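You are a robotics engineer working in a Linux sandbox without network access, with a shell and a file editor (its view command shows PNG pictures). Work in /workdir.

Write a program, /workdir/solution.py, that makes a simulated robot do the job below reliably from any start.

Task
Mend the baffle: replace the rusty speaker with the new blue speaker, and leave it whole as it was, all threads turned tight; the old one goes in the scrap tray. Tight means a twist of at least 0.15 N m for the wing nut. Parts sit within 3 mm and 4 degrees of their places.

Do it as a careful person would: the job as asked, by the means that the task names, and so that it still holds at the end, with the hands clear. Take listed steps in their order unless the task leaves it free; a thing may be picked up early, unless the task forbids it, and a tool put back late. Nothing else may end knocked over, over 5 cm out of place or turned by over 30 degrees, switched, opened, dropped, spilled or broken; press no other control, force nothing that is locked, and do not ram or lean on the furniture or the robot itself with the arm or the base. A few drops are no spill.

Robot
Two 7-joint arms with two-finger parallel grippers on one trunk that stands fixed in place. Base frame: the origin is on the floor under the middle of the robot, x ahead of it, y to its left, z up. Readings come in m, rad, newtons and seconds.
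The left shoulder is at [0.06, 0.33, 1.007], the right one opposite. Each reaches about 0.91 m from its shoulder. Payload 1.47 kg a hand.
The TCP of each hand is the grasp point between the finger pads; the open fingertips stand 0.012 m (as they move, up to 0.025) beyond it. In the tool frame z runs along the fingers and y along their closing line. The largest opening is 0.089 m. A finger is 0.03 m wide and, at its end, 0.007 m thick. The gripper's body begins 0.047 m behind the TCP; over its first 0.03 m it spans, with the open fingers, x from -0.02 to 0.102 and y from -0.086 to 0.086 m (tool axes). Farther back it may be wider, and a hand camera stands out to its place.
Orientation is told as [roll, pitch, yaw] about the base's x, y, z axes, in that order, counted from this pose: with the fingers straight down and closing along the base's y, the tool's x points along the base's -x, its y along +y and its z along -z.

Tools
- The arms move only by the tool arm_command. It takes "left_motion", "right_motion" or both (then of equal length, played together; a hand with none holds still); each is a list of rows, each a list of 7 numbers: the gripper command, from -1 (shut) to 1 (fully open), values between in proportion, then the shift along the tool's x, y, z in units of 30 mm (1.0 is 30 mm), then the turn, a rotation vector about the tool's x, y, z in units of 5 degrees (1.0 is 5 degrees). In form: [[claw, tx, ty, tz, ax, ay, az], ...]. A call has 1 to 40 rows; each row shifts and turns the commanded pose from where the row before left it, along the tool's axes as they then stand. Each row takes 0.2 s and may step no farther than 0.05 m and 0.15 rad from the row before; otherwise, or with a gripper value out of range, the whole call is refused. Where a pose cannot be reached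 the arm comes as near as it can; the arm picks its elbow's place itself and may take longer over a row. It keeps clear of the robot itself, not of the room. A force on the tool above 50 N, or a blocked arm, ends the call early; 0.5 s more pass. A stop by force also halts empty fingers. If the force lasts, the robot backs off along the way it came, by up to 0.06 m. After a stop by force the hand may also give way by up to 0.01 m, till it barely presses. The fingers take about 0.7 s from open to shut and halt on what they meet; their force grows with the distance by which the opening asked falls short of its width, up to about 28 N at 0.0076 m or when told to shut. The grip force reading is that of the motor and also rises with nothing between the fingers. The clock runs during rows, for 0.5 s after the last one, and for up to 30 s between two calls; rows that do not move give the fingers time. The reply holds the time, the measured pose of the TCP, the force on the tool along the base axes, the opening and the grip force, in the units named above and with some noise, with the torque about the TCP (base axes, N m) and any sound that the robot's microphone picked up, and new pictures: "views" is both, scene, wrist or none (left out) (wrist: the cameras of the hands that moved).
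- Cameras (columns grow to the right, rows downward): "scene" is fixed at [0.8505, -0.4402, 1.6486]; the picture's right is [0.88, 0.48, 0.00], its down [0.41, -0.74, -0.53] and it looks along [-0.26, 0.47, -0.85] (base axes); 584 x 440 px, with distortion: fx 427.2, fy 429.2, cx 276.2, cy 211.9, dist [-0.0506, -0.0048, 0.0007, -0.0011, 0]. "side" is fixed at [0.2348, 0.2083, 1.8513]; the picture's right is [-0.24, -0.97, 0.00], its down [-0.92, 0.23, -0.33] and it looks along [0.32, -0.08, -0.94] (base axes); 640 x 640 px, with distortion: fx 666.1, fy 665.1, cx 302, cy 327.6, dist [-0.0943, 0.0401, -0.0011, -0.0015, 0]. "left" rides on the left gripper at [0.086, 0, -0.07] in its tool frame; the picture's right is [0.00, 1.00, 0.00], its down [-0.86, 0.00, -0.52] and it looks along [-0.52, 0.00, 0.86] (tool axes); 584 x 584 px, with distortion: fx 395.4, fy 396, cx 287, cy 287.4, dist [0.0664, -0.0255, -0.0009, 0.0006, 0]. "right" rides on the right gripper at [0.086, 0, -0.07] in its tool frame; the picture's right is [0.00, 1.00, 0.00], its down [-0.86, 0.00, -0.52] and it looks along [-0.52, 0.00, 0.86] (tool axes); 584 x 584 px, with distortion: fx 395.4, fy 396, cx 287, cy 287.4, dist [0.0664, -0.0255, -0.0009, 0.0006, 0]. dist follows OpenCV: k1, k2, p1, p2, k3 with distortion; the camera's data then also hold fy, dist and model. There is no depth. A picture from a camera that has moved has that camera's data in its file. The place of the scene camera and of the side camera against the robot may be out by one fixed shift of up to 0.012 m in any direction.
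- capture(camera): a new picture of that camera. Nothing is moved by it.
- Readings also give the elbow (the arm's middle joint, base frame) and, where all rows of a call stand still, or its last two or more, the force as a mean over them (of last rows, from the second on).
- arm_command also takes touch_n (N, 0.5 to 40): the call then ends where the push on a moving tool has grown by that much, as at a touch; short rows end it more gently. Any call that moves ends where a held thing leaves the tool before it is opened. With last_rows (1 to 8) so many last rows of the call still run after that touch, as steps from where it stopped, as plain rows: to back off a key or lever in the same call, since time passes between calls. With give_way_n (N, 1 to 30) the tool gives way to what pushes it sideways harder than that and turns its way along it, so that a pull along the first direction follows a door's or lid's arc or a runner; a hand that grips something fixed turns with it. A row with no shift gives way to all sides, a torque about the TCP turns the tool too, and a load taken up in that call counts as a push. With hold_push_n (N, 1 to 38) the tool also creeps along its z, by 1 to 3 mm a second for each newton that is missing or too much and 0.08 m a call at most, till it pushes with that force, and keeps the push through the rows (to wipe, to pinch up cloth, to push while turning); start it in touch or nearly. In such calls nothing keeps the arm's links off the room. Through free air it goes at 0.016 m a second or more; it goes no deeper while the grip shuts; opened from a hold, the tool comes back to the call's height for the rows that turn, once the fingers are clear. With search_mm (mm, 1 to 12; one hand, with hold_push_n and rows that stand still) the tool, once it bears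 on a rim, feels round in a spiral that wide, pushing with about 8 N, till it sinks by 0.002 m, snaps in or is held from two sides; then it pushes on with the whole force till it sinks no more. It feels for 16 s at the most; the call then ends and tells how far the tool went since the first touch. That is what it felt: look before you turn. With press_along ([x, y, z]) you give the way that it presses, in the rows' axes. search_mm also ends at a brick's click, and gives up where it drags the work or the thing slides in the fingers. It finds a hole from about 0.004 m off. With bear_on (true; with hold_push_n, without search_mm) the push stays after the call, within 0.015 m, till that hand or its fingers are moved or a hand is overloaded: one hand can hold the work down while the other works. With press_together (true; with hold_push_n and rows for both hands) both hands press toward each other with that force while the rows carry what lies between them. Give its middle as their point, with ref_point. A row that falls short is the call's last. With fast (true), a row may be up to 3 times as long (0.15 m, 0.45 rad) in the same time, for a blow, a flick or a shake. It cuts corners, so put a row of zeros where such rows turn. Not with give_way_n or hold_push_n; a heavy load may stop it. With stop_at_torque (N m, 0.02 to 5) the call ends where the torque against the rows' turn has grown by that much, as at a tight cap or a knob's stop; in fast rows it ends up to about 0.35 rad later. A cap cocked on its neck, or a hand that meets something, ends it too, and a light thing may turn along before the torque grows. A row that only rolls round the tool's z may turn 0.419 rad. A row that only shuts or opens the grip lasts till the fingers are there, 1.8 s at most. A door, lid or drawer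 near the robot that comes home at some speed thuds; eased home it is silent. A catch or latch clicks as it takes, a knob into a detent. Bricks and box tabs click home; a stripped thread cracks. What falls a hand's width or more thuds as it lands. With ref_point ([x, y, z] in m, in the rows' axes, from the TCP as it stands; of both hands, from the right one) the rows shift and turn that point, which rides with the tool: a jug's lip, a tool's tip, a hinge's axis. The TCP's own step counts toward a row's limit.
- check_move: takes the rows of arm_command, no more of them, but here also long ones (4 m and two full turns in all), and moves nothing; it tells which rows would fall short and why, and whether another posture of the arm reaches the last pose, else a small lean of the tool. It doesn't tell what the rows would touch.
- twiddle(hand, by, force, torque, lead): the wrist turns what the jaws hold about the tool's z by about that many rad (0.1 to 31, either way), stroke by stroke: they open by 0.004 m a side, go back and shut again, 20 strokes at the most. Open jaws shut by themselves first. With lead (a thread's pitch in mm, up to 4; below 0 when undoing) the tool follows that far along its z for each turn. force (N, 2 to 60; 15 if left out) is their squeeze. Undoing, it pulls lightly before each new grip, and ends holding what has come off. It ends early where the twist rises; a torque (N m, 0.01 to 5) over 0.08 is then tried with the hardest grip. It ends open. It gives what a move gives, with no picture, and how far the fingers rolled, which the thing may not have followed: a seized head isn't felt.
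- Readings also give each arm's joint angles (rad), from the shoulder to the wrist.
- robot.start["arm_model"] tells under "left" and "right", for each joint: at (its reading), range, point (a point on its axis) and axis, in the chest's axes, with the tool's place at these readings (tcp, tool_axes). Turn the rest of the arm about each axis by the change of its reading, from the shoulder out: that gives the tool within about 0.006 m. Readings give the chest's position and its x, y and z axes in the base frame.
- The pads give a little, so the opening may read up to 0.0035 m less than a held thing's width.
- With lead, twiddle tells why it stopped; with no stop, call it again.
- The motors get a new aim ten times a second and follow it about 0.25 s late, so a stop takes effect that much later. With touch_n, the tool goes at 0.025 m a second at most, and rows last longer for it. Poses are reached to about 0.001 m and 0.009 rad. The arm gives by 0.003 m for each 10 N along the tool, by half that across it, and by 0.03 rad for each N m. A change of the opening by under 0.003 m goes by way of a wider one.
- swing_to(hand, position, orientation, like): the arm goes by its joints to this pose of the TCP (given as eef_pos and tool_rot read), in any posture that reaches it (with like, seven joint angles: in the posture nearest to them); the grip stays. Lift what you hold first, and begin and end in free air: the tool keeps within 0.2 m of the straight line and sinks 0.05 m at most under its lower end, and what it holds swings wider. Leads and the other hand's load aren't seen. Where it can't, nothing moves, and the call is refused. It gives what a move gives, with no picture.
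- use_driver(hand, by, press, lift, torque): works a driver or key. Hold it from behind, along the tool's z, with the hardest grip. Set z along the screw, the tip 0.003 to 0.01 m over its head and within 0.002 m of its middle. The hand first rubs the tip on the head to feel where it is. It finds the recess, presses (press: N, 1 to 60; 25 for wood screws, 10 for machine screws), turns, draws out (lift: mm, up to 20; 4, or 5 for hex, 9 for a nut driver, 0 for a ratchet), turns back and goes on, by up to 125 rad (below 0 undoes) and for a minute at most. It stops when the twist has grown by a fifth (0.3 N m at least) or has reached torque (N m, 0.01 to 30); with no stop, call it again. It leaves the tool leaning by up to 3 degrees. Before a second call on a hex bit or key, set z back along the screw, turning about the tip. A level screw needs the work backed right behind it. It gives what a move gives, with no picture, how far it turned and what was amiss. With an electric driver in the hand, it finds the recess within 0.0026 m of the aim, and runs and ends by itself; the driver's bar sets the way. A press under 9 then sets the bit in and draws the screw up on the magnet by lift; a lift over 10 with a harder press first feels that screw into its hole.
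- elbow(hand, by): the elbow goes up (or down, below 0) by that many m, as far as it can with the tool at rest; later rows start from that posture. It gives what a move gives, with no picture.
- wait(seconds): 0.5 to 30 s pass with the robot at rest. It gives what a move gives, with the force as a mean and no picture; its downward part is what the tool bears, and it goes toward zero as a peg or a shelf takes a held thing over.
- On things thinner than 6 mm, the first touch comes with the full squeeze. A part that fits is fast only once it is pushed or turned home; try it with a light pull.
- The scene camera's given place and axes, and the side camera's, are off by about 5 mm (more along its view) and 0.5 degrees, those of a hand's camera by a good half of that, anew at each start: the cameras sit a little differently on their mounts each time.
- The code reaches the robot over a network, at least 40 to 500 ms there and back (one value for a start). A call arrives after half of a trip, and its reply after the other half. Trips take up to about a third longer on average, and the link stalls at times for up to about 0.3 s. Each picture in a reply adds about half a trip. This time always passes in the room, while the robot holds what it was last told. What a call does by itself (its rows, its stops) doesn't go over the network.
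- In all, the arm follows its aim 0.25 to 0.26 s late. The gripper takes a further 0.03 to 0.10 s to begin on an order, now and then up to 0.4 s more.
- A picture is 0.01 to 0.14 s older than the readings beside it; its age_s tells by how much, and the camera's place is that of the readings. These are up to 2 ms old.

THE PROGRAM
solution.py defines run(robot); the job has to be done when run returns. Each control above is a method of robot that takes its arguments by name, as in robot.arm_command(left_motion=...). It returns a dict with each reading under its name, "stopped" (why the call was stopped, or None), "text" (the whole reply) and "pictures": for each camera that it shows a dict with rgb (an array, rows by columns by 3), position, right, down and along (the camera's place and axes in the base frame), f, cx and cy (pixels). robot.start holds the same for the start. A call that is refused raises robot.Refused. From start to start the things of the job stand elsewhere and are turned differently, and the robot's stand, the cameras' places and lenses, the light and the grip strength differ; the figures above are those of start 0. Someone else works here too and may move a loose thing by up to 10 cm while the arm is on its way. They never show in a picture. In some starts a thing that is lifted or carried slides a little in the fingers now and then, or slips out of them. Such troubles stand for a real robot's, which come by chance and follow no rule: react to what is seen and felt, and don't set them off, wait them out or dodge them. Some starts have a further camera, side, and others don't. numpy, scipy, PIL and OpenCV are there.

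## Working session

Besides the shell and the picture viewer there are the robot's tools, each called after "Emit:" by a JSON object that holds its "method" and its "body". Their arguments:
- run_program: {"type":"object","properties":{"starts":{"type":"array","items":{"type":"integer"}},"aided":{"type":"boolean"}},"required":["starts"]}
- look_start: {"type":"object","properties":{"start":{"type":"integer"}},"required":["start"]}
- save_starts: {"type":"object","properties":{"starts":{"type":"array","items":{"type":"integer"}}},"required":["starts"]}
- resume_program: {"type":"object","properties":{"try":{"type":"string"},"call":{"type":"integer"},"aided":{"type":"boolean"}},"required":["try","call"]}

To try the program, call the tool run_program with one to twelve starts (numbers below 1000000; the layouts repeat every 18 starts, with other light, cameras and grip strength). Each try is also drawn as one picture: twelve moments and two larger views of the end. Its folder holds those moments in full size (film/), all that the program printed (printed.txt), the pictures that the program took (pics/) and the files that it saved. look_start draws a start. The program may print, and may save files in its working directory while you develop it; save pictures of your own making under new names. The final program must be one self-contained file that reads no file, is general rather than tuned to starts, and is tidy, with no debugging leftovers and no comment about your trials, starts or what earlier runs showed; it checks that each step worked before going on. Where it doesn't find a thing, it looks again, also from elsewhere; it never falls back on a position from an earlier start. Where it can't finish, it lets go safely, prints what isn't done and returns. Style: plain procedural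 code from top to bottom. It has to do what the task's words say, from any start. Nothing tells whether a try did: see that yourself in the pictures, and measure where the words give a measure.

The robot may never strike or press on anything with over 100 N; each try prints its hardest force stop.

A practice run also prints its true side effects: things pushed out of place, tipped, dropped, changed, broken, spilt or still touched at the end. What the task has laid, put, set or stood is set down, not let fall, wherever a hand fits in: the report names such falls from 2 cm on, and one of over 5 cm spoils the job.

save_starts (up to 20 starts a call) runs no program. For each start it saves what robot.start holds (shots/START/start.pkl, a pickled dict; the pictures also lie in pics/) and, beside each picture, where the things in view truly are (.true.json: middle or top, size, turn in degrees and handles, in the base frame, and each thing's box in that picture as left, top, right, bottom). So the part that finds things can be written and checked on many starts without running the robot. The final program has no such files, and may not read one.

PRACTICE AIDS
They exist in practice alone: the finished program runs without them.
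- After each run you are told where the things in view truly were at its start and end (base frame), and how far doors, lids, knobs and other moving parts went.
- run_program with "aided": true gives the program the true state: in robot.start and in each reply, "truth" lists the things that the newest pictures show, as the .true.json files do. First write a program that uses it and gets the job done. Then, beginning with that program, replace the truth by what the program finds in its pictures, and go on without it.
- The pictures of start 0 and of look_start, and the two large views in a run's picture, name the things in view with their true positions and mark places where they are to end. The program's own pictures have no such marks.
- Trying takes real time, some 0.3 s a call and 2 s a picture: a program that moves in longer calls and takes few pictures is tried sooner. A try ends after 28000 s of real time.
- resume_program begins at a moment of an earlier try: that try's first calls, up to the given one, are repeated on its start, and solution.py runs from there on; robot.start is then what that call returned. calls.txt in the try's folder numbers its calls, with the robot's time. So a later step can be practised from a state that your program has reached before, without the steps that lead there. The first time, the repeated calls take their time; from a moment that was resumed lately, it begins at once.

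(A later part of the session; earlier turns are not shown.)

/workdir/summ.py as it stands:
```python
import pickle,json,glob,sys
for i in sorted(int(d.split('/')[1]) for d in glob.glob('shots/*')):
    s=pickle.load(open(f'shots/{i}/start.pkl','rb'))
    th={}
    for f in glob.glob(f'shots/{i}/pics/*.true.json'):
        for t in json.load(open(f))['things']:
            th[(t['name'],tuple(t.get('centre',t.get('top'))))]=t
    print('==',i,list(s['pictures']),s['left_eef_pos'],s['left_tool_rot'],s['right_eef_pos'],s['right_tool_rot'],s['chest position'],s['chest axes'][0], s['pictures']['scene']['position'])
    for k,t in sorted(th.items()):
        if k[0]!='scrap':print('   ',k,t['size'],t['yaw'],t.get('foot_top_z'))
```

```bash
cd /workdir; cat dev/p1_see.py
```

```text
# ---------------------------------------------------------------- pictures

def make_view(name, picture, reading):
    """A picture with its camera's data and a mask of the pixels that no finger hides."""
    view = dict(picture, name=name, image=picture['rgb'].astype(np.float32))
    view['free'] = np.ones(view['image'].shape[:2], np.float32)
    if name + '_opening' in reading:
        gap = reading[name + '_opening'] / 2
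        tip = finger_length(2 * gap) + 0.002
        sections = ((tip, gap + 0.009), (-0.02, gap + 0.022), (-0.04, gap + 0.06))
        for side in (-1, 1):
            corners = [[x, side * y, z] for z, outer in sections for x in (-0.017, 0.017) for y in (gap - 0.001, outer)]
            outline = project(view, at(tool_pose(name, reading), corners), np.zeros(6))
            cv2.fillConvexPoly(view['free'], cv2.convexHull(outline.astype(np.int32)), 0)
    return view


def finger_length(opening):
    return np.interp(opening, [0.03, 0.06, 0.089], [0.0245, 0.021, 0.012])


def tool_pose(hand, reading):
    pose = pose_of(reading[hand + '_eef_pos'])
    pose[:3, :3] = Rotation.from_euler('xyz', reading[hand + '_tool_rot']).as_matrix() @ np.diag([-1.0, 1.0, -1.0])
    return pose


def camera_of(view, error=None):
    error = mount.get(view['name'], np.zeros(6)) if error is None else error
    axes = np.array([view['right'], view['down'], view['along']])
    return view['position'] + error[:3] @ axes, Rotation.from_rotvec(error[3:]).as_matrix() @ axes


def project(view, points, error=None):
    place, axes = camera_of(view, error)
    local = (points - place) @ axes.T
    x, y = np.moveaxis(np.clip(local[..., :2] / np.maximum(local[..., 2:], 1e-6), -1.3, 1.3), -1, 0)
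    k1, k2, p1, p2, k3 = view.get('dist', np.zeros(5))
    r2 = x * x + y * y
    gain = 1 + r2 * (k1 + r2 * (k2 + r2 * k3))
    column = view['f'] * (x * gain + 2 * p1 * x * y + p2 * (r2 + 2 * x * x)) + view['cx']
    row = view.get('fy', view['f']) * (y * gain + p1 * (r2 + 2 * y * y) + 2 * p2 * x * y) + view['cy']
    return np.stack([column, row], -1)


def sample(image, pixels):
    return cv2.remap(image, pixels.astype(np.float32), None, cv2.INTER_LINEAR)


# Hue (degrees) and saturation of each surface.
COLOURS = {'wood': (25, 46, 0.3, 0.64), 'yellow': (35, 56, 0.45, 1), 'blue': (203, 235, 0.35, 1),
           'rust': (5, 28, 0.42, 1), 'mat': (110, 180, 0.14, 0.6), 'tan': (30, 58, 0.22, 0.62)}
# Mixes of red, green and blue that fall off at the edge of each surface.
MIXES = {'frame': (0, -1, 1), 'tray': (1, 0, -0.8), 'blue flange': (-0.3, -0.7, 1), 'blue label': (1, 0.3, -0.8),
         'rust flange': (0.72, -1, 0.1), 'rust label': (-0.66, 1, 0)}


def layer(view, kind):
    """One number for each pixel: how much it looks like that kind of surface."""
    if kind not in view:
        image = cv2.GaussianBlur(view['image'], (0, 0), 0.7)
        hue, saturation, value = cv2.split(cv2.cvtColor(image / 255, cv2.COLOR_RGB2HSV))
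        if kind in COLOURS:
            low, high, pale, rich = COLOURS[kind]
            shade = (hue >= low) & (hue <= high) & (saturation >= pale) & (saturation <= rich)
        elif kind in MIXES:
            shade = image @ np.array(MIXES[kind], np.float32)
        elif kind == 'pale':
            shade = (saturation < 0.24) & (value > 0.33)
        elif kind == 'steel':
            shade = 1.5 * image.min(2) - 0.5 * image.max(2)
        else:
            shade = (1 - (image[..., 2] + 2) / (image[..., 1] + 2)) * (hue > 27) * (hue < 70)
        view[kind] = shade.astype(np.float32)
    return view[kind]


# ---------------------------------------------------------------- coarse search on level planes

def grid(half, cell):
    steps = np.arange(-round(half / cell), round(half / cell) + 1) * cell
    return np.meshgrid(steps, steps)


def from_above(views, kind, middle, half, z, cell):
    """Maps of a level plane: the share of the views that show that surface, and whether any view sees it."""
    x, y = grid(half, cell)
    points = np.stack([x + middle[0], y + middle[1], np.full_like(x, z)], -1)
    total, count = np.zeros(x.shape, np.float32), np.zeros(x.shape, np.float32)
    for view in views:
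        pixels = project(view, points)
        free = sample(view['free'], pixels)
        total += free * sample(layer(view, kind), pixels)
        count += free
    return total / np.maximum(count, 1e-3), np.minimum(count, 1)


def search(views, zones, middle, half, heights, period=None, cell=0.004):
    """Poses near the middle at which every zone of a part shows its surface, the best one first.

    A zone is (kind of surface, height over the part's origin, wanted or not, test of x and y).
    """
    x, y = grid(0.2, cell)
    found = []
    for z in heights:
        maps = {zone[:2]: None for zone in zones}
        for kind, height in maps:
            maps[kind, height] = from_above(views, kind, middle, half + 0.2, z + height, cell)
        for yaw in np.arange(-period / 2, period / 2, np.radians(5)) if period else [0.0]:
            score = 1.0
            for kind, height, wanted, test in zones:
                patch = test(x * np.cos(yaw) + y * np.sin(yaw), y * np.cos(yaw) - x * np.sin(yaw)).astype(np.float32)
                share, seen = maps[kind, height]
                hits = cv2.matchTemplate(seen * (share if wanted else 1 - share), patch, cv2.TM_CCORR)
                area = cv2.matchTemplate(seen, patch, cv2.TM_CCORR)
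                score = score * np.maximum(hits, 0) / (0.8 * area + 0.2 * patch.sum())
            for _ in range(3):
                row, column = np.unravel_index(score.argmax(), score.shape)
                offset = (np.array([column, row]) - score.shape[0] // 2) * cell
                found.append((score[row, column], pose_of([*(offset + middle[:2]), z], yaw)))
                cv2.circle(score, (int(column), int(row)), int(0.08 / cell), 0, -1)
    return sorted(found, key=lambda entry: -entry[0])


def round_band(inner, outer):
    return lambda x, y: (np.hypot(x, y) >= inner) & (np.hypot(x, y) <= outer)


def square_band(inner, outer, hole=0.0):
    return lambda x, y: (np.maximum(abs(x), abs(y)) >= inner) & (np.maximum(abs(x), abs(y)) <= outer) & (np.hypot(x, y) >= hole)


def lug_patches(x, y):
    return np.hypot(abs(x) - STUD_SPACING, abs(y) - STUD_SPACING) <= 0.01


ZONES = {
    'board': [('wood', WOOD_TOP, True, square_band(0, 0.122, 0.092)), ('wood', WOOD_TOP, False, square_band(0.127, 0.145)),
              ('wood', WOOD_TOP, False, round_band(0, 0.06))],
    'tray': [('yellow', 0.02, True, square_band(0, 0.108)), ('yellow', 0.02, False, square_band(0.115, 0.14))],
    'blue speaker': [('blue', 0.008, True, round_band(0.068, 0.082)), ('blue', 0.008, False, round_band(0.086, 0.1)),
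                     ('blue', 0.04, True, round_band(0, 0.045)), ('pale', SPEAKER_HEIGHT, True, round_band(0, LABEL_RADIUS)),
                     ('pale', SPEAKER_HEIGHT, False, round_band(0.023, 0.032))],
    'rusty speaker': [('rust', 0.04, True, round_band(0.025, 0.075)), ('tan', SPEAKER_HEIGHT, True, round_band(0, LABEL_RADIUS)),
                      ('tan', SPEAKER_HEIGHT, False, round_band(0.023, 0.032))],
    'ring': [('pale', RING_THICK, True, round_band(RING_INNER, RING_OUTER)), ('pale', RING_THICK, True, lug_patches),
             ('pale', RING_THICK, False, round_band(0.055, 0.07))]}


# ---------------------------------------------------------------- fine fit to a part's edges

def arc(radius, low, high, facing=1, angles=np.radians(np.arange(0, 360, 4)), middle=(0, 0)):
    """Edge points: x, y, the way their wall faces, and the heights of its foot and its top."""
    way = np.c_[np.cos(angles), np.sin(angles)]
    return np.c_[middle + radius * way, facing * way, np.tile([low, high], (len(way), 1))]


def line(start, end, facing, low, high, count):
    return np.c_[np.linspace(start, end, count), np.tile([*facing, low, high], (count, 1))]


def four_times(*edges):
    turns = [np.eye(2), np.array([[0, 1], [-1, 0]]), -np.eye(2), np.array([[0, -1], [1, 0]])]
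    return np.concatenate([np.c_[edge[:, :2] @ turn, edge[:, 2:4] @ turn, edge[:, 4:]] for edge in edges for turn in turns])


def ring_edges():
    lug, across = np.array([STUD_SPACING, STUD_SPACING]), np.array([1, -1]) / np.sqrt(2)
    flanks = [line(lug + 0.01 * side, 0.91 * lug + 0.01 * side, side, np.nan, RING_THICK, 6) for side in (across, -across)]
    return four_times(arc(RING_INNER, np.nan, RING_THICK, -1, np.radians(np.arange(2, 90, 2))),
                      arc(RING_OUTER, np.nan, RING_THICK, 1, np.radians(np.r_[13:37:2, 54:78:2])),
                      arc(0.01, np.nan, RING_THICK, 1, np.radians(np.arange(-45, 136, 12)), lug), *flanks)


def speaker_edges(colour):
    return [(colour + ' flange', arc(SPEAKER_RADIUS, 0.0, 0.008)),
            (colour + ' label', arc(LABEL_RADIUS, SPEAKER_HEIGHT, SPEAKER_HEIGHT))]


EDGES = {
    'board': [('frame', four_times(line([WOOD_HALF, -0.115], [WOOD_HALF, 0.115], [-1, 0], WOOD_TOP, WOOD_TOP + 0.002, 47)))],
    'tray': [('tray', four_times(line([TRAY_HALF, -0.09], [TRAY_HALF, 0.09], [1, 0], np.nan, 0.029, 30)))],
    'blue speaker': speaker_edges('blue'), 'rusty speaker': speaker_edges('rust'), 'ring': [('steel', ring_edges())]}


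def trace(view, kind, edge, pose, reach):
    """Finds a part's edge points in a picture, within so many pixels of where the pose puts them."""
    eye = at(np.linalg.inv(pose), camera_of(view)[0])
    wall_shows = ((eye[:2] - edge[:, :2]) * edge[:, 2:4]).sum(1) > 0.002
    points = np.c_[edge[:, :2], np.where(wall_shows, edge[:, 4], edge[:, 5])]
    known = np.isfinite(points[:, 2])
    points, out = points[known], np.c_[edge[known, 2:4], np.zeros(known.sum())]
    pixels = project(view, at(pose, points))
    along = project(view, at(pose, points + 1e-4 * np.cross(UP, out))) - pixels
    normal = np.c_[along[:, 1], -along[:, 0]] / (np.linalg.norm(along, axis=1, keepdims=True) + 1e-12)
    normal *= np.sign(((project(view, at(pose, points + 1e-4 * out)) - pixels) * normal).sum(1, keepdims=True))
    steps = np.arange(-reach - 2, reach + 2.1, 0.5)
    lines = pixels[:, None] + steps[:, None] * normal[:, None]
    profile = sample(layer(view, kind), lines)
    fall = profile[:, :-4] - profile[:, 4:]
    best = fall[:, 2:-2].argmax(1) + 2
    before, peak, after = (fall[np.arange(len(best)), best + k] for k in (-1, 0, 1))
    shift = steps[best + 2] + 0.25 * (before - after) / np.minimum(before - 2 * peak + after, -1e-6)
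    in_sight = sample(view['free'], lines).min(1) > 0.99
    good = in_sight & (peak >= np.maximum(before, after)) & (peak > max(3, 0.15 * np.percentile(peak * in_sight, 90)))
    return points[good], (pixels + shift[:, None] * normal)[good], normal[good], in_sight.sum()


def fit(views, name, guess, spread, reaches=(14, 7, 3, 3), camera_spread=np.zeros(6)):
    """The pose that lays a part's edges on those in the pictures, and the share of edge points that agree.

    The spreads say how far the pose, and the camera on its mount, may be from what is assumed.
    """
    camera = views[0]['name']
    spread = np.r_[spread, camera_spread]
    assumed = np.r_[np.zeros(6), mount.get(camera, np.zeros(6))]
    values, loose = assumed.copy(), np.flatnonzero(spread)
    for reach in reaches:
        traces = [(view, *trace(view, kind, edge, nudged(guess, values), reach)) for view in views for kind, edge in EDGES[name]]

        def misfit(trial):
            pose = nudged(guess, trial)
            return np.concatenate([((project(view, at(pose, points), trial[6:]) - pixels) * normal).sum(1)
                                   for view, points, pixels, normal, _ in traces])

        for _ in range(4):
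            miss = misfit(values)
            slopes = np.stack([(misfit(values + 1e-6 * np.eye(12)[k]) - miss) / 1e-6 for k in loose], 1)
            weighted = slopes.T / (1 + (5 * miss / reach) ** 2)
            values[loose] -= np.linalg.solve(weighted @ slopes + np.diag(spread[loose] ** -2.0),
                                             weighted @ miss + (values - assumed)[loose] / spread[loose] ** 2)
        mount[camera] = values[6:].copy()
    return nudged(guess, values), (abs(misfit(values)) < 1).sum() / max(sum(entry[4] for entry in traces), 40)


def label_print(views, speaker):
    """The print on a speaker's label, unrolled about its middle, one column for each degree."""
    radius, angle = np.meshgrid(np.arange(0.004, 0.0195, 0.0005), np.radians(np.arange(360)), indexing='ij')
    points = at(speaker, np.stack([radius * np.cos(angle), radius * np.sin(angle), 0 * angle + SPEAKER_HEIGHT], -1))
    ink = sum(np.log(sample(view['image'][..., 1], project(view, points)) + 5) for view in views)
    ink = cv2.GaussianBlur(ink, (0, 0), 1.5)
    ink -= ink.mean(1, keepdims=True)
    return ink / (np.linalg.norm(ink) + 1e-9)


def label_turn(ink, pattern):
    """How far one label's print is turned against another's, and how well they then agree."""
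    match = np.fft.irfft(np.fft.rfft(ink) * np.conj(np.fft.rfft(pattern))).sum(0)
    return wrap(np.radians(match.argmax())), match.max()


# ---------------------------------------------------------------- wing nuts, by their outline

def cylinder(radius, low, high):
    return np.array([[radius * np.cos(a), radius * np.sin(a), z] for a in np.arange(16) * np.pi / 8 for z in (low, high)])


WING = np.array([[x, y, z] for x, z in ((5, 2.5), (9, 6), (12.8, 10.5), (12.5, 13), (11, 14), (8.5, 14), (4.7, 7.5))
                 for y in (-1.25, 1.25)]) / 1000
NUT_PIECES = [cylinder(0.0059, 0, 0.0065), WING, WING * [-1, 1, 1]]


def brass(view):
    if 'brass' not in view:
        depth = layer(view, 'depth of yellow')
        on_wood = depth[(layer(view, 'wood') > 0) & (depth > 0)]
        level = np.clip(np.median(on_wood), 0.24, 0.48) if on_wood.size > 2000 else 0.36
        view['brass'] = np.clip((depth - level - 0.07) / 0.14, 0, 1).astype(np.float32)
    return view['brass']


def nut_overlap(view, nut, stud_top=None):
    """The share that the outline of a nut at that pose has in common with the brass around it."""
    outlines = [project(view, at(nut, piece)) for piece in NUT_PIECES]
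    if stud_top is not None:
        outlines.append(project(view, stud_top + cylinder(0.0023, min(nut[2, 3] + 0.0065 - stud_top[2], 0), 0)))
    middle = at(nut, [0, 0, 0.007])
    half = int(0.02 * view['f'] / max(np.linalg.norm(middle - view['position']), 0.08))
    corner = np.round(project(view, middle)).astype(int) - half
    seen = cv2.getRectSubPix(brass(view), (2 * half + 1, 2 * half + 1), tuple(float(c + half) for c in corner))
    drawn = np.zeros((4 * len(seen), 4 * len(seen)), np.uint8)
    for k, outline in enumerate(outlines):
        hull = cv2.convexHull(np.round((4 * (outline - corner) + 1.5) * 16).astype(np.int32))
        cv2.fillConvexPoly(drawn, hull, 255 if k < len(NUT_PIECES) else 0, shift=4)
    drawn = cv2.resize(drawn, seen.shape, interpolation=cv2.INTER_AREA) / 255
    both = (drawn * seen).sum()
    return both / (drawn.sum() + seen.sum() - both + 1e-6)


def fit_nut(views, guesses, ways, stud_top=None):
    """Shifts each guess along the given ways, and turns it, till it covers the brass best."""
    def overlap(nut):
        return np.mean([nut_overlap(view, nut, stud_top) for view in views])

    def climb(nut, steps):
        best = overlap(nut)
        for step in steps:
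            for _ in range(8):
                trials = [pose_of(sign * step * way) @ nut for way in ways for sign in (-1, 1)]
                trials += [pose_of(nut[:3, 3], sign * step * 100) @ pose_of(-nut[:3, 3]) @ nut for sign in (-1, 1)]
                scores = [overlap(trial) for trial in trials]
                if max(scores) <= best:
                    break
                best, nut = max(scores), trials[np.argmax(scores)]
        return nut, best

    rough = sorted((climb(guess, (0.003, 0.0015)) for guess in guesses), key=lambda entry: -entry[1])
    return max((climb(nut, (0.0008, 0.0004, 0.0002)) for nut, _ in rough[:3]), key=lambda entry: entry[1])


def brass_spots(view, middle, half, z):
    """Where bits of brass of about a nut's size show on a level plane."""
    brass(view)
    cell = 0.001
    share, seen = from_above([view], 'brass', middle, half, z, cell)
    mask = cv2.morphologyEx((share * seen > 0.5).astype(np.uint8), cv2.MORPH_CLOSE, np.ones((5, 5), np.uint8))
    _, _, boxes, centres = cv2.connectedComponentsWithStats(mask)
    return [np.array([*(centre * cell - half + middle[:2]), z]) for box, centre in zip(boxes[1:], centres[1:])
            if 60 < box[4] < 500 and max(box[2], box[3]) < 45]
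```

```bash
cd /workdir; cat lib0.py; cat body.py; cat mont.py; python summ.py 2>&1 | head -60
```

```text
import numpy as np, cv2, pickle
from scipy.spatial.transform import Rotation as Rot
R0=np.diag([-1.,1.,-1.])
def rot(rpy): return Rot.from_euler('xyz',rpy).as_matrix()@R0
def rpy_of(R): return Rot.from_matrix(R@R0).as_euler('xyz')
def down(yaw,pitch=0.): return rot([0,pitch,yaw])
_log=open('log.txt','w')
def print(*a):
    _log.write(' '.join(str(x) for x in a)+'\n');_log.flush()
class S: pass
st=S(); st.n=0; st.grip={'left':1.,'right':1.}
def pose(h): return np.array(st.r[h+'_eef_pos']),rot(st.r[h+'_tool_rot'])
def rows_to(p0,R0_,p1,R1,g,step=0.03,ang=0.12):
    rv=Rot.from_matrix(R0_.T@R1).as_rotvec()
    n=int(max(1,np.ceil(np.linalg.norm(p1-p0)/step),np.ceil(np.linalg.norm(rv)/ang)))
    rows=[];R=R0_.copy();dR=Rot.from_rotvec(rv/n).as_matrix()
    for i in range(n):
        rows.append([g,*(R.T@(p1-p0)/n/0.03),*(rv/n/np.radians(5))]);R=R@dR
    return [[float(v) for v in r] for r in rows]
def note(r,tag=''):
    st.r=r
    print('---',tag); print(r['text'])
    return r
def brief(r,h,tag=''):
    st.r=r
    extra=[l for l in r['text'].split('\n') if not l.startswith(('left_','right_','chest','time','left joints allow','right joints allow'))]
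    p,R=pose(h);cp,cR=st.cmd[h]
    print(tag,'t',r['time'],'p',r[h+'_eef_pos'],'e',((p-cp)*1000).round(1),'er',Rot.from_matrix(R@cR.T).as_rotvec().round(3),'F',r[h+'_wrist_force'],'T',r[h+'_ft_torque'],'op',r[h+'_opening'],'gf',r[h+'_grasp_force'],'j',np.round(r[h+'_joint angles'],2),'|',extra)
    return r
def play(h,rows,tag='',**kw):
    while rows:
        part=[[float(v) for v in x] for x in rows[:40]];rows=rows[40:]
        r=st.robot.arm_command(**{h+'_motion':part},**kw)
        p,R=st.cmd[h]
        for x in part:
            p=p+R@np.array(x[1:4])*0.03;R=R@Rot.from_rotvec(np.radians(5)*np.array(x[4:])).as_matrix()
        st.cmd[h]=(p,R);st.grip[h]=part[-1][0]
        brief(r,h,tag)
        if r['stopped'] or 'out of reach' in r['text'] or 'hold_push_n' in kw:
            st.cmd[h]=pose(h)
        if r['stopped']:break
    return r
def move(h,p,R,g=None,step=0.03,tag='',hold=0,**kw):
    if g is None:g=st.grip[h]
    p0,Rc=st.cmd[h]
    return play(h,rows_to(p0,Rc,np.array(p,float),R,g,step)+[[g,0,0,0,0,0,0]]*hold,tag,**kw)
def grip(h,g,n=1,tag='grip',**kw):
    st.grip[h]=g
    return brief(st.robot.arm_command(**{h+'_motion':[[g,0,0,0,0,0,0]]*n},**kw),h,tag)
def gcmd(w): return float(np.clip(2*w/0.089-1,-1,1))
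def snap(cam,name):
    r=st.robot.capture(camera=cam)
    p=r['pictures'][cam]
    pickle.dump({'pic':p,'r':{k:v for k,v in r.items() if k!='pictures'},'last':{k:v for k,v in st.r.items() if k!='pictures'}},open(f'{name}.pkl','wb'))
    cv2.imwrite(f'{name}.png',p['rgb'][...,::-1])
    return r
def init(robot):
    st.robot=robot;st.r=robot.start;st.cmd={h:pose(h) for h in ('left','right')}
def truth(name,r=None):
    out=[]
    t=(r or st.robot.start)['truth']
    return t
def fk(m,q,chest):
    R=np.eye(3);t=np.zeros(3);pts=[];axs=[]
    for p,a,d in zip(np.array(m['point']),np.array(m['axis']),np.asarray(q)-np.array(m['at'])):
        a=a/np.linalg.norm(a)
        pts.append(R@p+t+chest);axs.append(R@a)
        Rj=Rot.from_rotvec(a*d).as_matrix()
        t=t+R@(p-Rj@p);R=R@Rj
    return R@np.array(m['tcp'])+t+chest,R@np.array(m['tool_axes']).T,np.array(pts),np.array(axs)
def ik(h,p,R,model=None,chest=np.array([0,0,1.007])):
    m=(model or st.robot.start['arm_model'])[h]
    s=1 if h=='left' else -1
    az=np.arctan2(p[1]-s*0.33,p[0]-0.06)
    yaw=np.arctan2(-R[1,0],-R[0,0])
    q=np.array([-s*az,0.7,0,1.2,0,1.2,(s*(yaw-az))%(2*np.pi)-np.pi])
    for i in range(60):
        pp,RR,pts,axs=fk(m,q,chest)
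        e=np.r_[p-pp,0.3*Rot.from_matrix(R@RR.T).as_rotvec()]
        if np.linalg.norm(e)<1e-5:break
        J=np.r_[np.cross(axs,pp-pts).T,0.3*axs.T];J[:,2]=0
        q+=J.T@np.linalg.solve(J@J.T+1e-4*np.eye(6),e)*min(1,0.1/np.linalg.norm(e))
    return q,np.linalg.norm(e)
def swing(h,p,R,tag='swing'):
    q,e=ik(h,np.array(p,float),R)
    print('ik',q.round(2),e);st.cmd[h]=(np.array(p,float),R)
    return brief(st.robot.swing_to(hand=h,position=[float(v) for v in p],orientation=[float(v) for v in rpy_of(R)],like=[float(v) for v in q]),h,tag)

def find(name,r=None):
    return [t for t in (r or st.robot.start)['truth'] if t['name']==name]
def show(r,names=('wing nut',)):
    for t in r['truth']:
        if t['name'] in names: print('    ',t['name'],t['centre'],t['yaw'],t['tilt'],t['foot_top_z'])

def nuts_true():
    ns=np.array([t['centre'][:2] for t in find('wing nut')])
    b=find('baffle board')[0];c=np.array(b['centre'][:2]);y=np.radians(b['yaw'])
    return ns,c,y
def shownut(r,n):
    for t in r['truth']:
        if t['name']=='wing nut' and np.linalg.norm(np.array(t['centre'][:2])-n)<0.04:
            print('    nut',t['centre'],t['yaw'],t['tilt'],t['foot_top_z']);return t

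def Rz(a): return Rot.from_rotvec([0,0,a]).as_matrix()
def path(h,steps,tag='',**kw):
    p,R=st.cmd[h];p=np.round(p,4);rows=[]
    for g,p1,R1 in steps:
        p1=np.round(p1,4)
        rows.append([g,*(R.T@(p1-p)/0.03),*(Rot.from_matrix(R.T@R1).as_rotvec()/np.radians(5))]);p,R=p1,R1
    return play(h,rows,tag,**kw)
def move(h,p,R,g=None,step=0.03,tag='',hold=0,**kw):
    if g is None:g=st.grip[h]
    p0,Rc=st.cmd[h];p=np.array(p,float)
    rv=Rot.from_matrix(Rc.T@R).as_rotvec()
    n=int(max(1,np.ceil(np.linalg.norm(p-p0)/step),np.ceil(np.linalg.norm(rv)/0.12)))
    return path(h,[(g,p0+(p-p0)*k/n,Rc@Rot.from_rotvec(rv*k/n).as_matrix()) for k in range(1,n+1)]+[(g,p,R)]*hold,tag,**kw)
def settle(h,p,tol=0.0003,n=4):
    for i in range(n):
        e=np.array(p)-pose(h)[0];e[2]=0
        if np.linalg.norm(e)<tol:return
        move(h,st.cmd[h][0]+0.7*e,st.cmd[h][1],tag='settle')
def halfsteps(p,R,sg,dz,gs,go):
    p=np.array(p);u=np.array([0,0,1.])
    s=[(gs,p+u*dz*k/7,Rz(sg*np.pi*k/7)@R) for k in range(1,8)]
    p=p+u*dz
    s+=[(go,p+u*0.0001,Rz(sg*np.pi)@R)]+[(go,p,Rz(sg*np.pi*k/7)@R) for k in range(6,-1,-1)]+[(gs,p+u*0.0001,R)]
    return s
def brief(r,h,tag=''):
    st.r=r
    extra=[l[:150] for l in r['text'].split('\n') if not l.startswith(('left_','right_','chest','time','left joints allow','right joints allow'))]
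    p,R=pose(h);cp,cR=st.cmd[h]
    f=lambda v,n:' '.join('%.*f'%(n,x) for x in v)
    print(tag,'t%.0f'%r['time'],'p',f(p*1000,1),'yaw %.2f'%r[h+'_tool_rot'][2],'F',f(r[h+'_wrist_force'],1),'T',f(r[h+'_ft_torque'],2),'op %.1f'%(r[h+'_opening']*1000),'gf %.0f'%r[h+'_grasp_force'],*extra)
    return r
U=np.array([0,0,1.])
def yaw_of(R): return np.arctan2(-R[1,0],-R[0,0])
def wrap(a): return (a+np.pi)%(2*np.pi)-np.pi
def azim(h,p): return np.arctan2(p[1]-(0.33 if h=='left' else -0.33),p[0]-0.06)
def j7(h,p,yaw): return wrap(yaw-azim(h,p)-np.pi)
def go(h,p,yaw,g=None,step=0.04,tag='go',tilt=0.,**kw):
    if g is None:g=st.grip[h]
    p0,Rc=st.cmd[h];p=np.array(p,float)
    y0=yaw_of(Rc);a0=azim(h,p0)+np.pi+j7(h,p0,y0);a1=azim(h,p)+np.pi+j7(h,p,yaw)
    T0=Rot.from_matrix(down(y0).T@Rc).as_rotvec();T1=np.array([0,tilt,0])
    n=int(max(1,np.ceil(np.linalg.norm(p-p0)/step),np.ceil(abs(a1-a0)/0.35),np.ceil(np.linalg.norm(T1-T0)/0.1)))
    return path(h,[(g,p0+(p-p0)*k/n,down(a0+(a1-a0)*k/n)@Rot.from_rotvec(T0+(T1-T0)*k/n).as_matrix()) for k in range(1,n+1)],tag,fast=True,**kw)
def best(h,p,yaw,want=0.,per=np.pi):
    return min((yaw+k*per for k in range(4)),key=lambda y:abs(j7(h,p,y)-want))
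SW=np.pi+0.3
def strokes(h,n,z,y0,sg,count):
    gs,gO=gcmd(0.008),gcmd(0.036)
    for i in range(count):
        z+=sg*0.0004;p=np.array([*n,z])
        s=[(gs,p,down(y0+sg*SW*k/8)) for k in range(1,9)]+[(gO,p+U*0.0001,down(y0+sg*SW))]+[(gO,p,down(y0+sg*SW*k/8)) for k in range(7,-1,-1)]+[(gO,p+U*0.0001,down(y0)),(gs,p,down(y0))]
        r=path(h,s,'half',fast=True)
        if r['stopped']:
            go(h,p,yaw_of(st.cmd[h][1]),g=gO);go(h,p,y0);grip(h,gs)
    return z
def run(robot):
    init(robot);h='left'
    ns,c,y=nuts_true();y+=np.pi/2
    var={0.197:0,0.154:1,0.144:2,0.23:3}[c[1]]
    B=Rz(y)[:2,:2]
    gs,gO=gcmd(0.008),gcmd(0.036)
    ALL=('wing nut','clamp ring','rusty speaker','blue speaker','baffle board')
    if var==3:
        n=ns[np.argmin(np.linalg.norm(ns-[0.06,0.33],axis=1))]
        y0=best(h,n,y+np.pi/2,1.6)
        swing(h,[*n,0.9],down(y0));move(h,[*n,0.83],down(y0),g=gO);move(h,[*n,0.808],down(y0));grip(h,gs)
        for i in range(40):
            r=move(h,[*n,0.808],down(y0-0.08*(i+1)),tag='more',hold=3)
            if i%4==3:shownut(snap(h,'f'),n)
            if r['stopped'] or 'crack' in r['text']:break
        return
    swing('right',[0.4,-0.3,1.05],down(np.pi))
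    def views(name,zs=(0.96,)):
        k=0
        for z in zs:
          for a in (-2.3,-0.8,0.8,2.3):
            yw=azim(h,c)+np.pi+a
            go(h,[*(c-0.03*np.array([np.cos(yw),np.sin(yw)])),z],yw,g=1)
            snap(h,'%s%d'%(name,k));k+=1
    swing(h,[*c,0.98],down(azim(h,c)+np.pi-2.3))
    views('v',(0.96,0.90))
    for k,(sx,sy) in enumerate(((-1,1),(1,1),(1,-1),(-1,-1))):
        n=c+B@np.array([sx,sy])*0.0693;n=ns[np.argmin(np.linalg.norm(ns-n,axis=1))]
        y0=best(h,n,y+np.pi/2,-1.6)
        go(h,[*n,0.87],y0,g=gO);go(h,[*n,0.83],y0);snap(h,'n%d'%k);go(h,[*n,0.808],y0);grip(h,gs)
        z=strokes(h,n,0.808,y0,1,14)
        grip(h,gcmd(0.022));go(h,[*n,0.8060],y0);grip(h,-1)
        move(h,[*n,0.82],down(y0),step=0.003,tag='pull',touch_n=5)
        shownut(snap(h,'h%d'%k),n)
        s=c+B@np.array([sx*0.047,sy*0.104]);ys=y-sy*np.pi/2
        go(h,[*n,0.826],y0);go(h,[*s,0.826],ys);go(h,[*s,0.805],ys)
        move(h,[*s,0.78],down(ys),step=0.002,tag='down',touch_n=2)
        grip(h,gcmd(0.024));go(h,[*s,0.83],ys)
        shownut(snap(h,'p%d'%k),s)
        go(h,[*s,0.87],ys)
    views('w')
    t=c+B@np.array([-0.086,0]) if var!=1 else c+B@np.array([0,0.086])
    yt=best(h,t,y+np.pi/2 if var!=1 else y)
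    go(h,[*t,0.88],yt,g=gcmd(0.02));go(h,[*t,0.83],yt);snap(h,'r0');go(h,[*t,0.803],yt);grip(h,-1);snap(h,'r1')
    move(h,[*t,0.825],down(yt),step=0.002,tag='lift',touch_n=8,hold=3);show(snap(h,'r2'),('clamp ring',))
    go(h,[*t,0.90],yt,step=0.015);show(snap(h,'r3'),('clamp ring',));snap('scene','r3s')
    b=np.array(find('blue speaker')[0]['centre'][:2])
    d=b+np.array([-0.03,0.21])-c
    go(h,[*(t+d),0.90],yt,step=0.02);go(h,[*(t+d),0.79],yt,step=0.02);show(snap(h,'r4'),('clamp ring',))
    move(h,[*(t+d),0.76],down(yt),step=0.002,tag='down',touch_n=3);grip(h,gcmd(0.02));go(h,[*(t+d),0.83],yt)
    go(h,[*(c+d),0.92],yt,g=1);show(snap(h,'r5'),('clamp ring',))
    go(h,[*c,0.96],yt)
    views('x')
    yc=azim(h,c)+np.pi
    go(h,[*c,0.9],yc);go(h,[*c,0.838],yc);grip(h,-1)
    move(h,[*c,0.86],down(yc),step=0.002,tag='lift',touch_n=15,hold=3);go(h,[*c,0.93],yc);show(snap(h,'s0'),ALL[2:3])
    T=np.array(find('scrap tray')[0]['centre'][:2])
    if var==2:
        go(h,[*(T+[0,0.015]),0.88],azim(h,T)+np.pi,step=0.02);snap(h,'s1')
        p,R=st.cmd[h];move(h,[*p[:2],0.83],R);move(h,[*p[:2],0.80],R,step=0.002,touch_n=4,tag='down');grip(h,1);move(h,[*p[:2],0.93],R);show(snap(h,'s2'),ALL[2:3])
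    else:
        go(h,[*(c+d),0.93],yc,step=0.02);go(h,[*(c+d),0.84],yc);move(h,[*(c+d),0.80],down(yc),step=0.002,touch_n=4,tag='down');grip(h,1);go(h,[*(c+d),0.96],yc)
    go(h,[*c,0.96],yc)
    views('y',(0.96,0.86))
    go(h,[*(c+B@[-0.06,0]),0.86],y+np.pi,g=-1)
    for k,off in enumerate(([-0.105,0],[-0.131,0],[-0.0,0.0])):
        p=c+B@np.array(off);go(h,[*p,0.83],y+np.pi/2);go(h,[*p,0.805],y+np.pi/2);move(h,[*p,0.77],down(y+np.pi/2),step=0.002,touch_n=2,tag='probe');go(h,[*p,0.83],y+np.pi/2)
    go(h,[*c,0.95],yc,g=1)
    c=b;views('z')
import sys,cv2,numpy as np
out=sys.argv[1];cols=int(sys.argv[2]);sc=float(sys.argv[3])
ims=[cv2.imread(f) for f in sys.argv[4:]]
ims=[cv2.resize(i,None,fx=sc,fy=sc,interpolation=cv2.INTER_CUBIC if sc>1 else cv2.INTER_AREA) for i in ims]
h=max(i.shape[0] for i in ims);w=max(i.shape[1] for i in ims)
W=np.zeros((h*((len(ims)+cols-1)//cols),w*cols,3),np.uint8)
for k,i in enumerate(ims):
    i=i.copy();cv2.putText(i,sys.argv[4+k].split('/')[-1][:-4],(3,14),0,0.5,(0,255,255),1)
    W[h*(k//cols):h*(k//cols)+i.shape[0],w*(k%cols):w*(k%cols)+i.shape[1]]=i
cv2.imwrite(out,W)
== 0 ['scene', 'right', 'left', 'side'] [0.4462, 0.3176, 1.0447] [0.0, 0.0, 0.0] [0.389, -0.0456, 1.0864] [0.0, 0.0, 0.0] [0.0001, 0.0, 1.0069] [1.0, -0.0002, 0.0] [ 0.8505 -0.4402  1.6486]
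    ('baffle board', (0.621, 0.197, 0.764)) [0.274, 0.274, 0.049] -103.0 [0.74, 0.789]
    ('blue speaker', (0.645, 0.507, 0.78)) [0.165, 0.165, 0.081] -34.0 [0.74, 0.821]
    ('clamp ring', (0.621, 0.197, 0.783)) [0.174, 0.174, 0.022] -103.0 [0.772, 0.794]
    ('rusty speaker', (0.621, 0.197, 0.804)) [0.165, 0.165, 0.081] -103.0 [0.764, 0.845]
    ('scrap tray', (0.625, -0.173, 0.755)) [0.22, 0.22, 0.03] -64.0 [0.74, 0.77]
    ('wing nut', (0.538, 0.145, 0.782)) [0.026, 0.012, 0.014] -103.0 [0.775, 0.789]
    ('wing nut', (0.569, 0.28, 0.782)) [0.026, 0.012, 0.014] -103.0 [0.775, 0.789]
    ('wing nut', (0.674, 0.114, 0.782)) [0.026, 0.012, 0.014] -103.0 [0.775, 0.789]
    ('wing nut', (0.704, 0.249, 0.782)) [0.026, 0.012, 0.014] -103.0 [0.775, 0.789]
== 1 ['scene', 'right', 'left', 'side'] [0.4305, 0.1704, 1.0214] [0.0, 0.0, 0.0] [0.5489, -0.2871, 0.9887] [0.0, 0.0, 0.0] [-0.0, 0.0001, 1.007] [1.0, -0.0002, 0.0] [0.4129 0.7693 1.3844]
    ('baffle board', (0.694, 0.059, 0.764)) [0.274, 0.274, 0.049] -92.0 [0.74, 0.789]
    ('blue speaker', (0.637, 0.339, 0.78)) [0.165, 0.165, 0.081] -88.0 [0.74, 0.821]
    ('clamp ring', (0.694, 0.059, 0.783)) [0.174, 0.174, 0.022] -92.0 [0.772, 0.794]
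    ('rusty speaker', (0.694, 0.059, 0.804)) [0.165, 0.165, 0.081] -92.0 [0.764, 0.845]
    ('scrap tray', (0.659, -0.285, 0.755)) [0.22, 0.22, 0.03] -91.0 [0.74, 0.77]
    ('wing nut', (0.622, -0.008, 0.782)) [0.026, 0.012, 0.014] -92.0 [0.775, 0.789]
    ('wing nut', (0.628, 0.131, 0.782)) [0.026, 0.012, 0.014] -92.0 [0.775, 0.789]
    ('wing nut', (0.761, -0.013, 0.782)) [0.026, 0.012, 0.014] -92.0 [0.775, 0.789]
    ('wing nut', (0.766, 0.125, 0.782)) [0.026, 0.012, 0.014] -92.0 [0.775, 0.789]
== 2 ['scene', 'right', 'left', 'side'] [0.4136, 0.3378, 1.0379] [0.0, 0.0, 0.0] [0.4588, -0.0611, 0.9904] [0.0, 0.0, 0.0] [0.0, 0.0003, 1.0071] [1.0, 0.0, 0.0] [0.2214 1.218  1.6127]
    ('baffle board', (0.657, 0.214, 0.764)) [0.274, 0.274, 0.049] -85.0 [0.74, 0.789]
    ('blue speaker', (0.662, 0.525, 0.78)) [0.165, 0.165, 0.081] -24.0 [0.74, 0.821]
    ('clamp ring', (0.657, 0.214, 0.783)) [0.174, 0.174, 0.022] -85.0 [0.772, 0.794]
    ('rusty speaker', (0.657, 0.214, 0.804)) [0.165, 0.165, 0.081] -85.0 [0.764, 0.845]
    ('scrap tray', (0.612, -0.152, 0.755)) [0.22, 0.22, 0.03] -79.0 [0.74, 0.77]
    ('wing nut', (0.583, 0.277, 0.782)) [0.026, 0.012, 0.014] -85.0 [0.775, 0.789]
    ('wing nut', (0.594, 0.139, 0.782)) [0.026, 0.012, 0.014] -85.0 [0.775, 0.789]
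    ('wing nut', (0.721, 0.289, 0.782)) [0.026, 0.012, 0.014] -85.0 [0.775, 0.789]
    ('wing nut', (0.732, 0.151, 0.782)) [0.026, 0.012, 0.014] -85.0 [0.775, 0.789]
== 3 ['scene', 'right', 'left', 'side'] [0.4105, 0.2142, 1.051] [0.0, -0.002, 0.0] [0.4545, -0.0872, 1.0489] [0.0, 0.0, 0.0] [-0.0002, -0.0001, 1.007] [1.0, -0.0002, 0.0] [0.3789 0.7556 1.5742]
    ('baffle board', (0.724, 0.149, 0.764)) [0.274, 0.274, 0.049] -81.0 [0.74, 0.789]
    ('blue speaker', (0.756, 0.475, 0.78)) [0.165, 0.165, 0.081] 87.0 [0.74, 0.821]
    ('clamp ring', (0.724, 0.149, 0.783)) [0.174, 0.174, 0.022] -81.0 [0.772, 0.794]
    ('rusty speaker', (0.724, 0.149, 0.804)) [0.165, 0.165, 0.081] -81.0 [0.764, 0.845]
    ('scrap tray', (0.754, -0.172, 0.755)) [0.22, 0.22, 0.03] -86.0 [0.74, 0.77]
    ('wing nut', (0.644, 0.206, 0.782)) [0.026, 0.012, 0.014] -81.0 [0.775, 0.789]
    ('wing nut', (0.666, 0.069, 0.782)) [0.026, 0.012, 0.014] -81.0 [0.775, 0.789]
    ('wing nut', (0.781, 0.229, 0.782)) [0.026, 0.012, 0.014] -81.0 [0.775, 0.789]
    ('wing nut', (0.803, 0.092, 0.782)) [0.026, 0.012, 0.014] -81.0 [0.775, 0.789]
== 4 ['scene', 'right', 'left', 'side'] [0.4027, 0.228, 1.0553] [0.0, 0.0, 0.0] [0.4374, -0.1511, 1.0361] [0.0, 0.0, 0.0] [-0.0001, -0.0, 1.0071] [1.0, -0.0002, 0.0] [0.4243 0.6645 1.6085]
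    ('baffle board', (0.638, 0.089, 0.764)) [0.274, 0.274, 0.049] -82.0 [0.74, 0.789]
    ('blue speaker', (0.679, 0.391, 0.78)) [0.165, 0.165, 0.081] -85.0 [0.74, 0.821]
    ('clamp ring', (0.638, 0.089, 0.783)) [0.174, 0.174, 0.022] -82.0 [0.772, 0.794]
    ('rusty speaker', (0.638, 0.089, 0.804)) [0.165, 0.165, 0.081] -82.0 [0.764, 0.845]
    ('scrap tray', (0.625, -0.247, 0.755)) [0.22, 0.22, 0.03] -83.0 [0.74, 0.77]
    ('wing nut', (0.561, 0.149, 0.782)) [0.026, 0.012, 0.014] -82.0 [0.775, 0.789]
    ('wing nut', (0.579, 0.012, 0.782)) [0.026, 0.012, 0.014] -82.0 [0.775, 0.789]
    ('wing nut', (0.698, 0.167, 0.782)) [0.026, 0.012, 0.014] -82.0 [0.775, 0.789]
    ('wing nut', (0.716, 0.03, 0.782)) [0.026, 0.012, 0.014] -82.0 [0.775, 0.789]
== 5 ['scene', 'right', 'left', 'side'] [0.4338, 0.1614, 1.0141] [0.0, 0.0, 0.0] [0.4355, -0.2472, 1.0537] [0.0, 0.0, 0.0] [-0.0, 0.0001, 1.0071] [1.0, -0.0002, 0.0] [-0.0197  0.9768  1.6087]
    ('baffle board', (0.587, 0.008, 0.764)) [0.274, 0.274, 0.049] -87.0 [0.74, 0.789]
    ('blue speaker', (0.563, 0.366, 0.78)) [0.165, 0.165, 0.081] 26.0 [0.74, 0.821]
    ('clamp ring', (0.587, 0.008, 0.783)) [0.174, 0.174, 0.022] -87.0 [0.772, 0.794]
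    ('rusty speaker', (0.587, 0.008, 0.804)) [0.165, 0.165, 0.081] -87.0 [0.764, 0.845]
    ('scrap tray', (0.523, -0.324, 0.755)) [0.22, 0.22, 0.03] -94.0 [0.74, 0.77]
    ('wing nut', (0.514, 0.073, 0.782)) [0.026, 0.012, 0.014] -87.0 [0.775, 0.789]
    ('wing nut', (0.522, -0.065, 0.782)) [0.026, 0.012, 0.014] -87.0 [0.775, 0.789]
    ('wing nut', (0.652, 0.081, 0.782)) [0.026, 0.012, 0.014] -87.0 [0.775, 0.789]
    ('wing nut', (0.66, -0.057, 0.782)) [0.026, 0.012, 0.014] -87.0 [0.775, 0.789]
```

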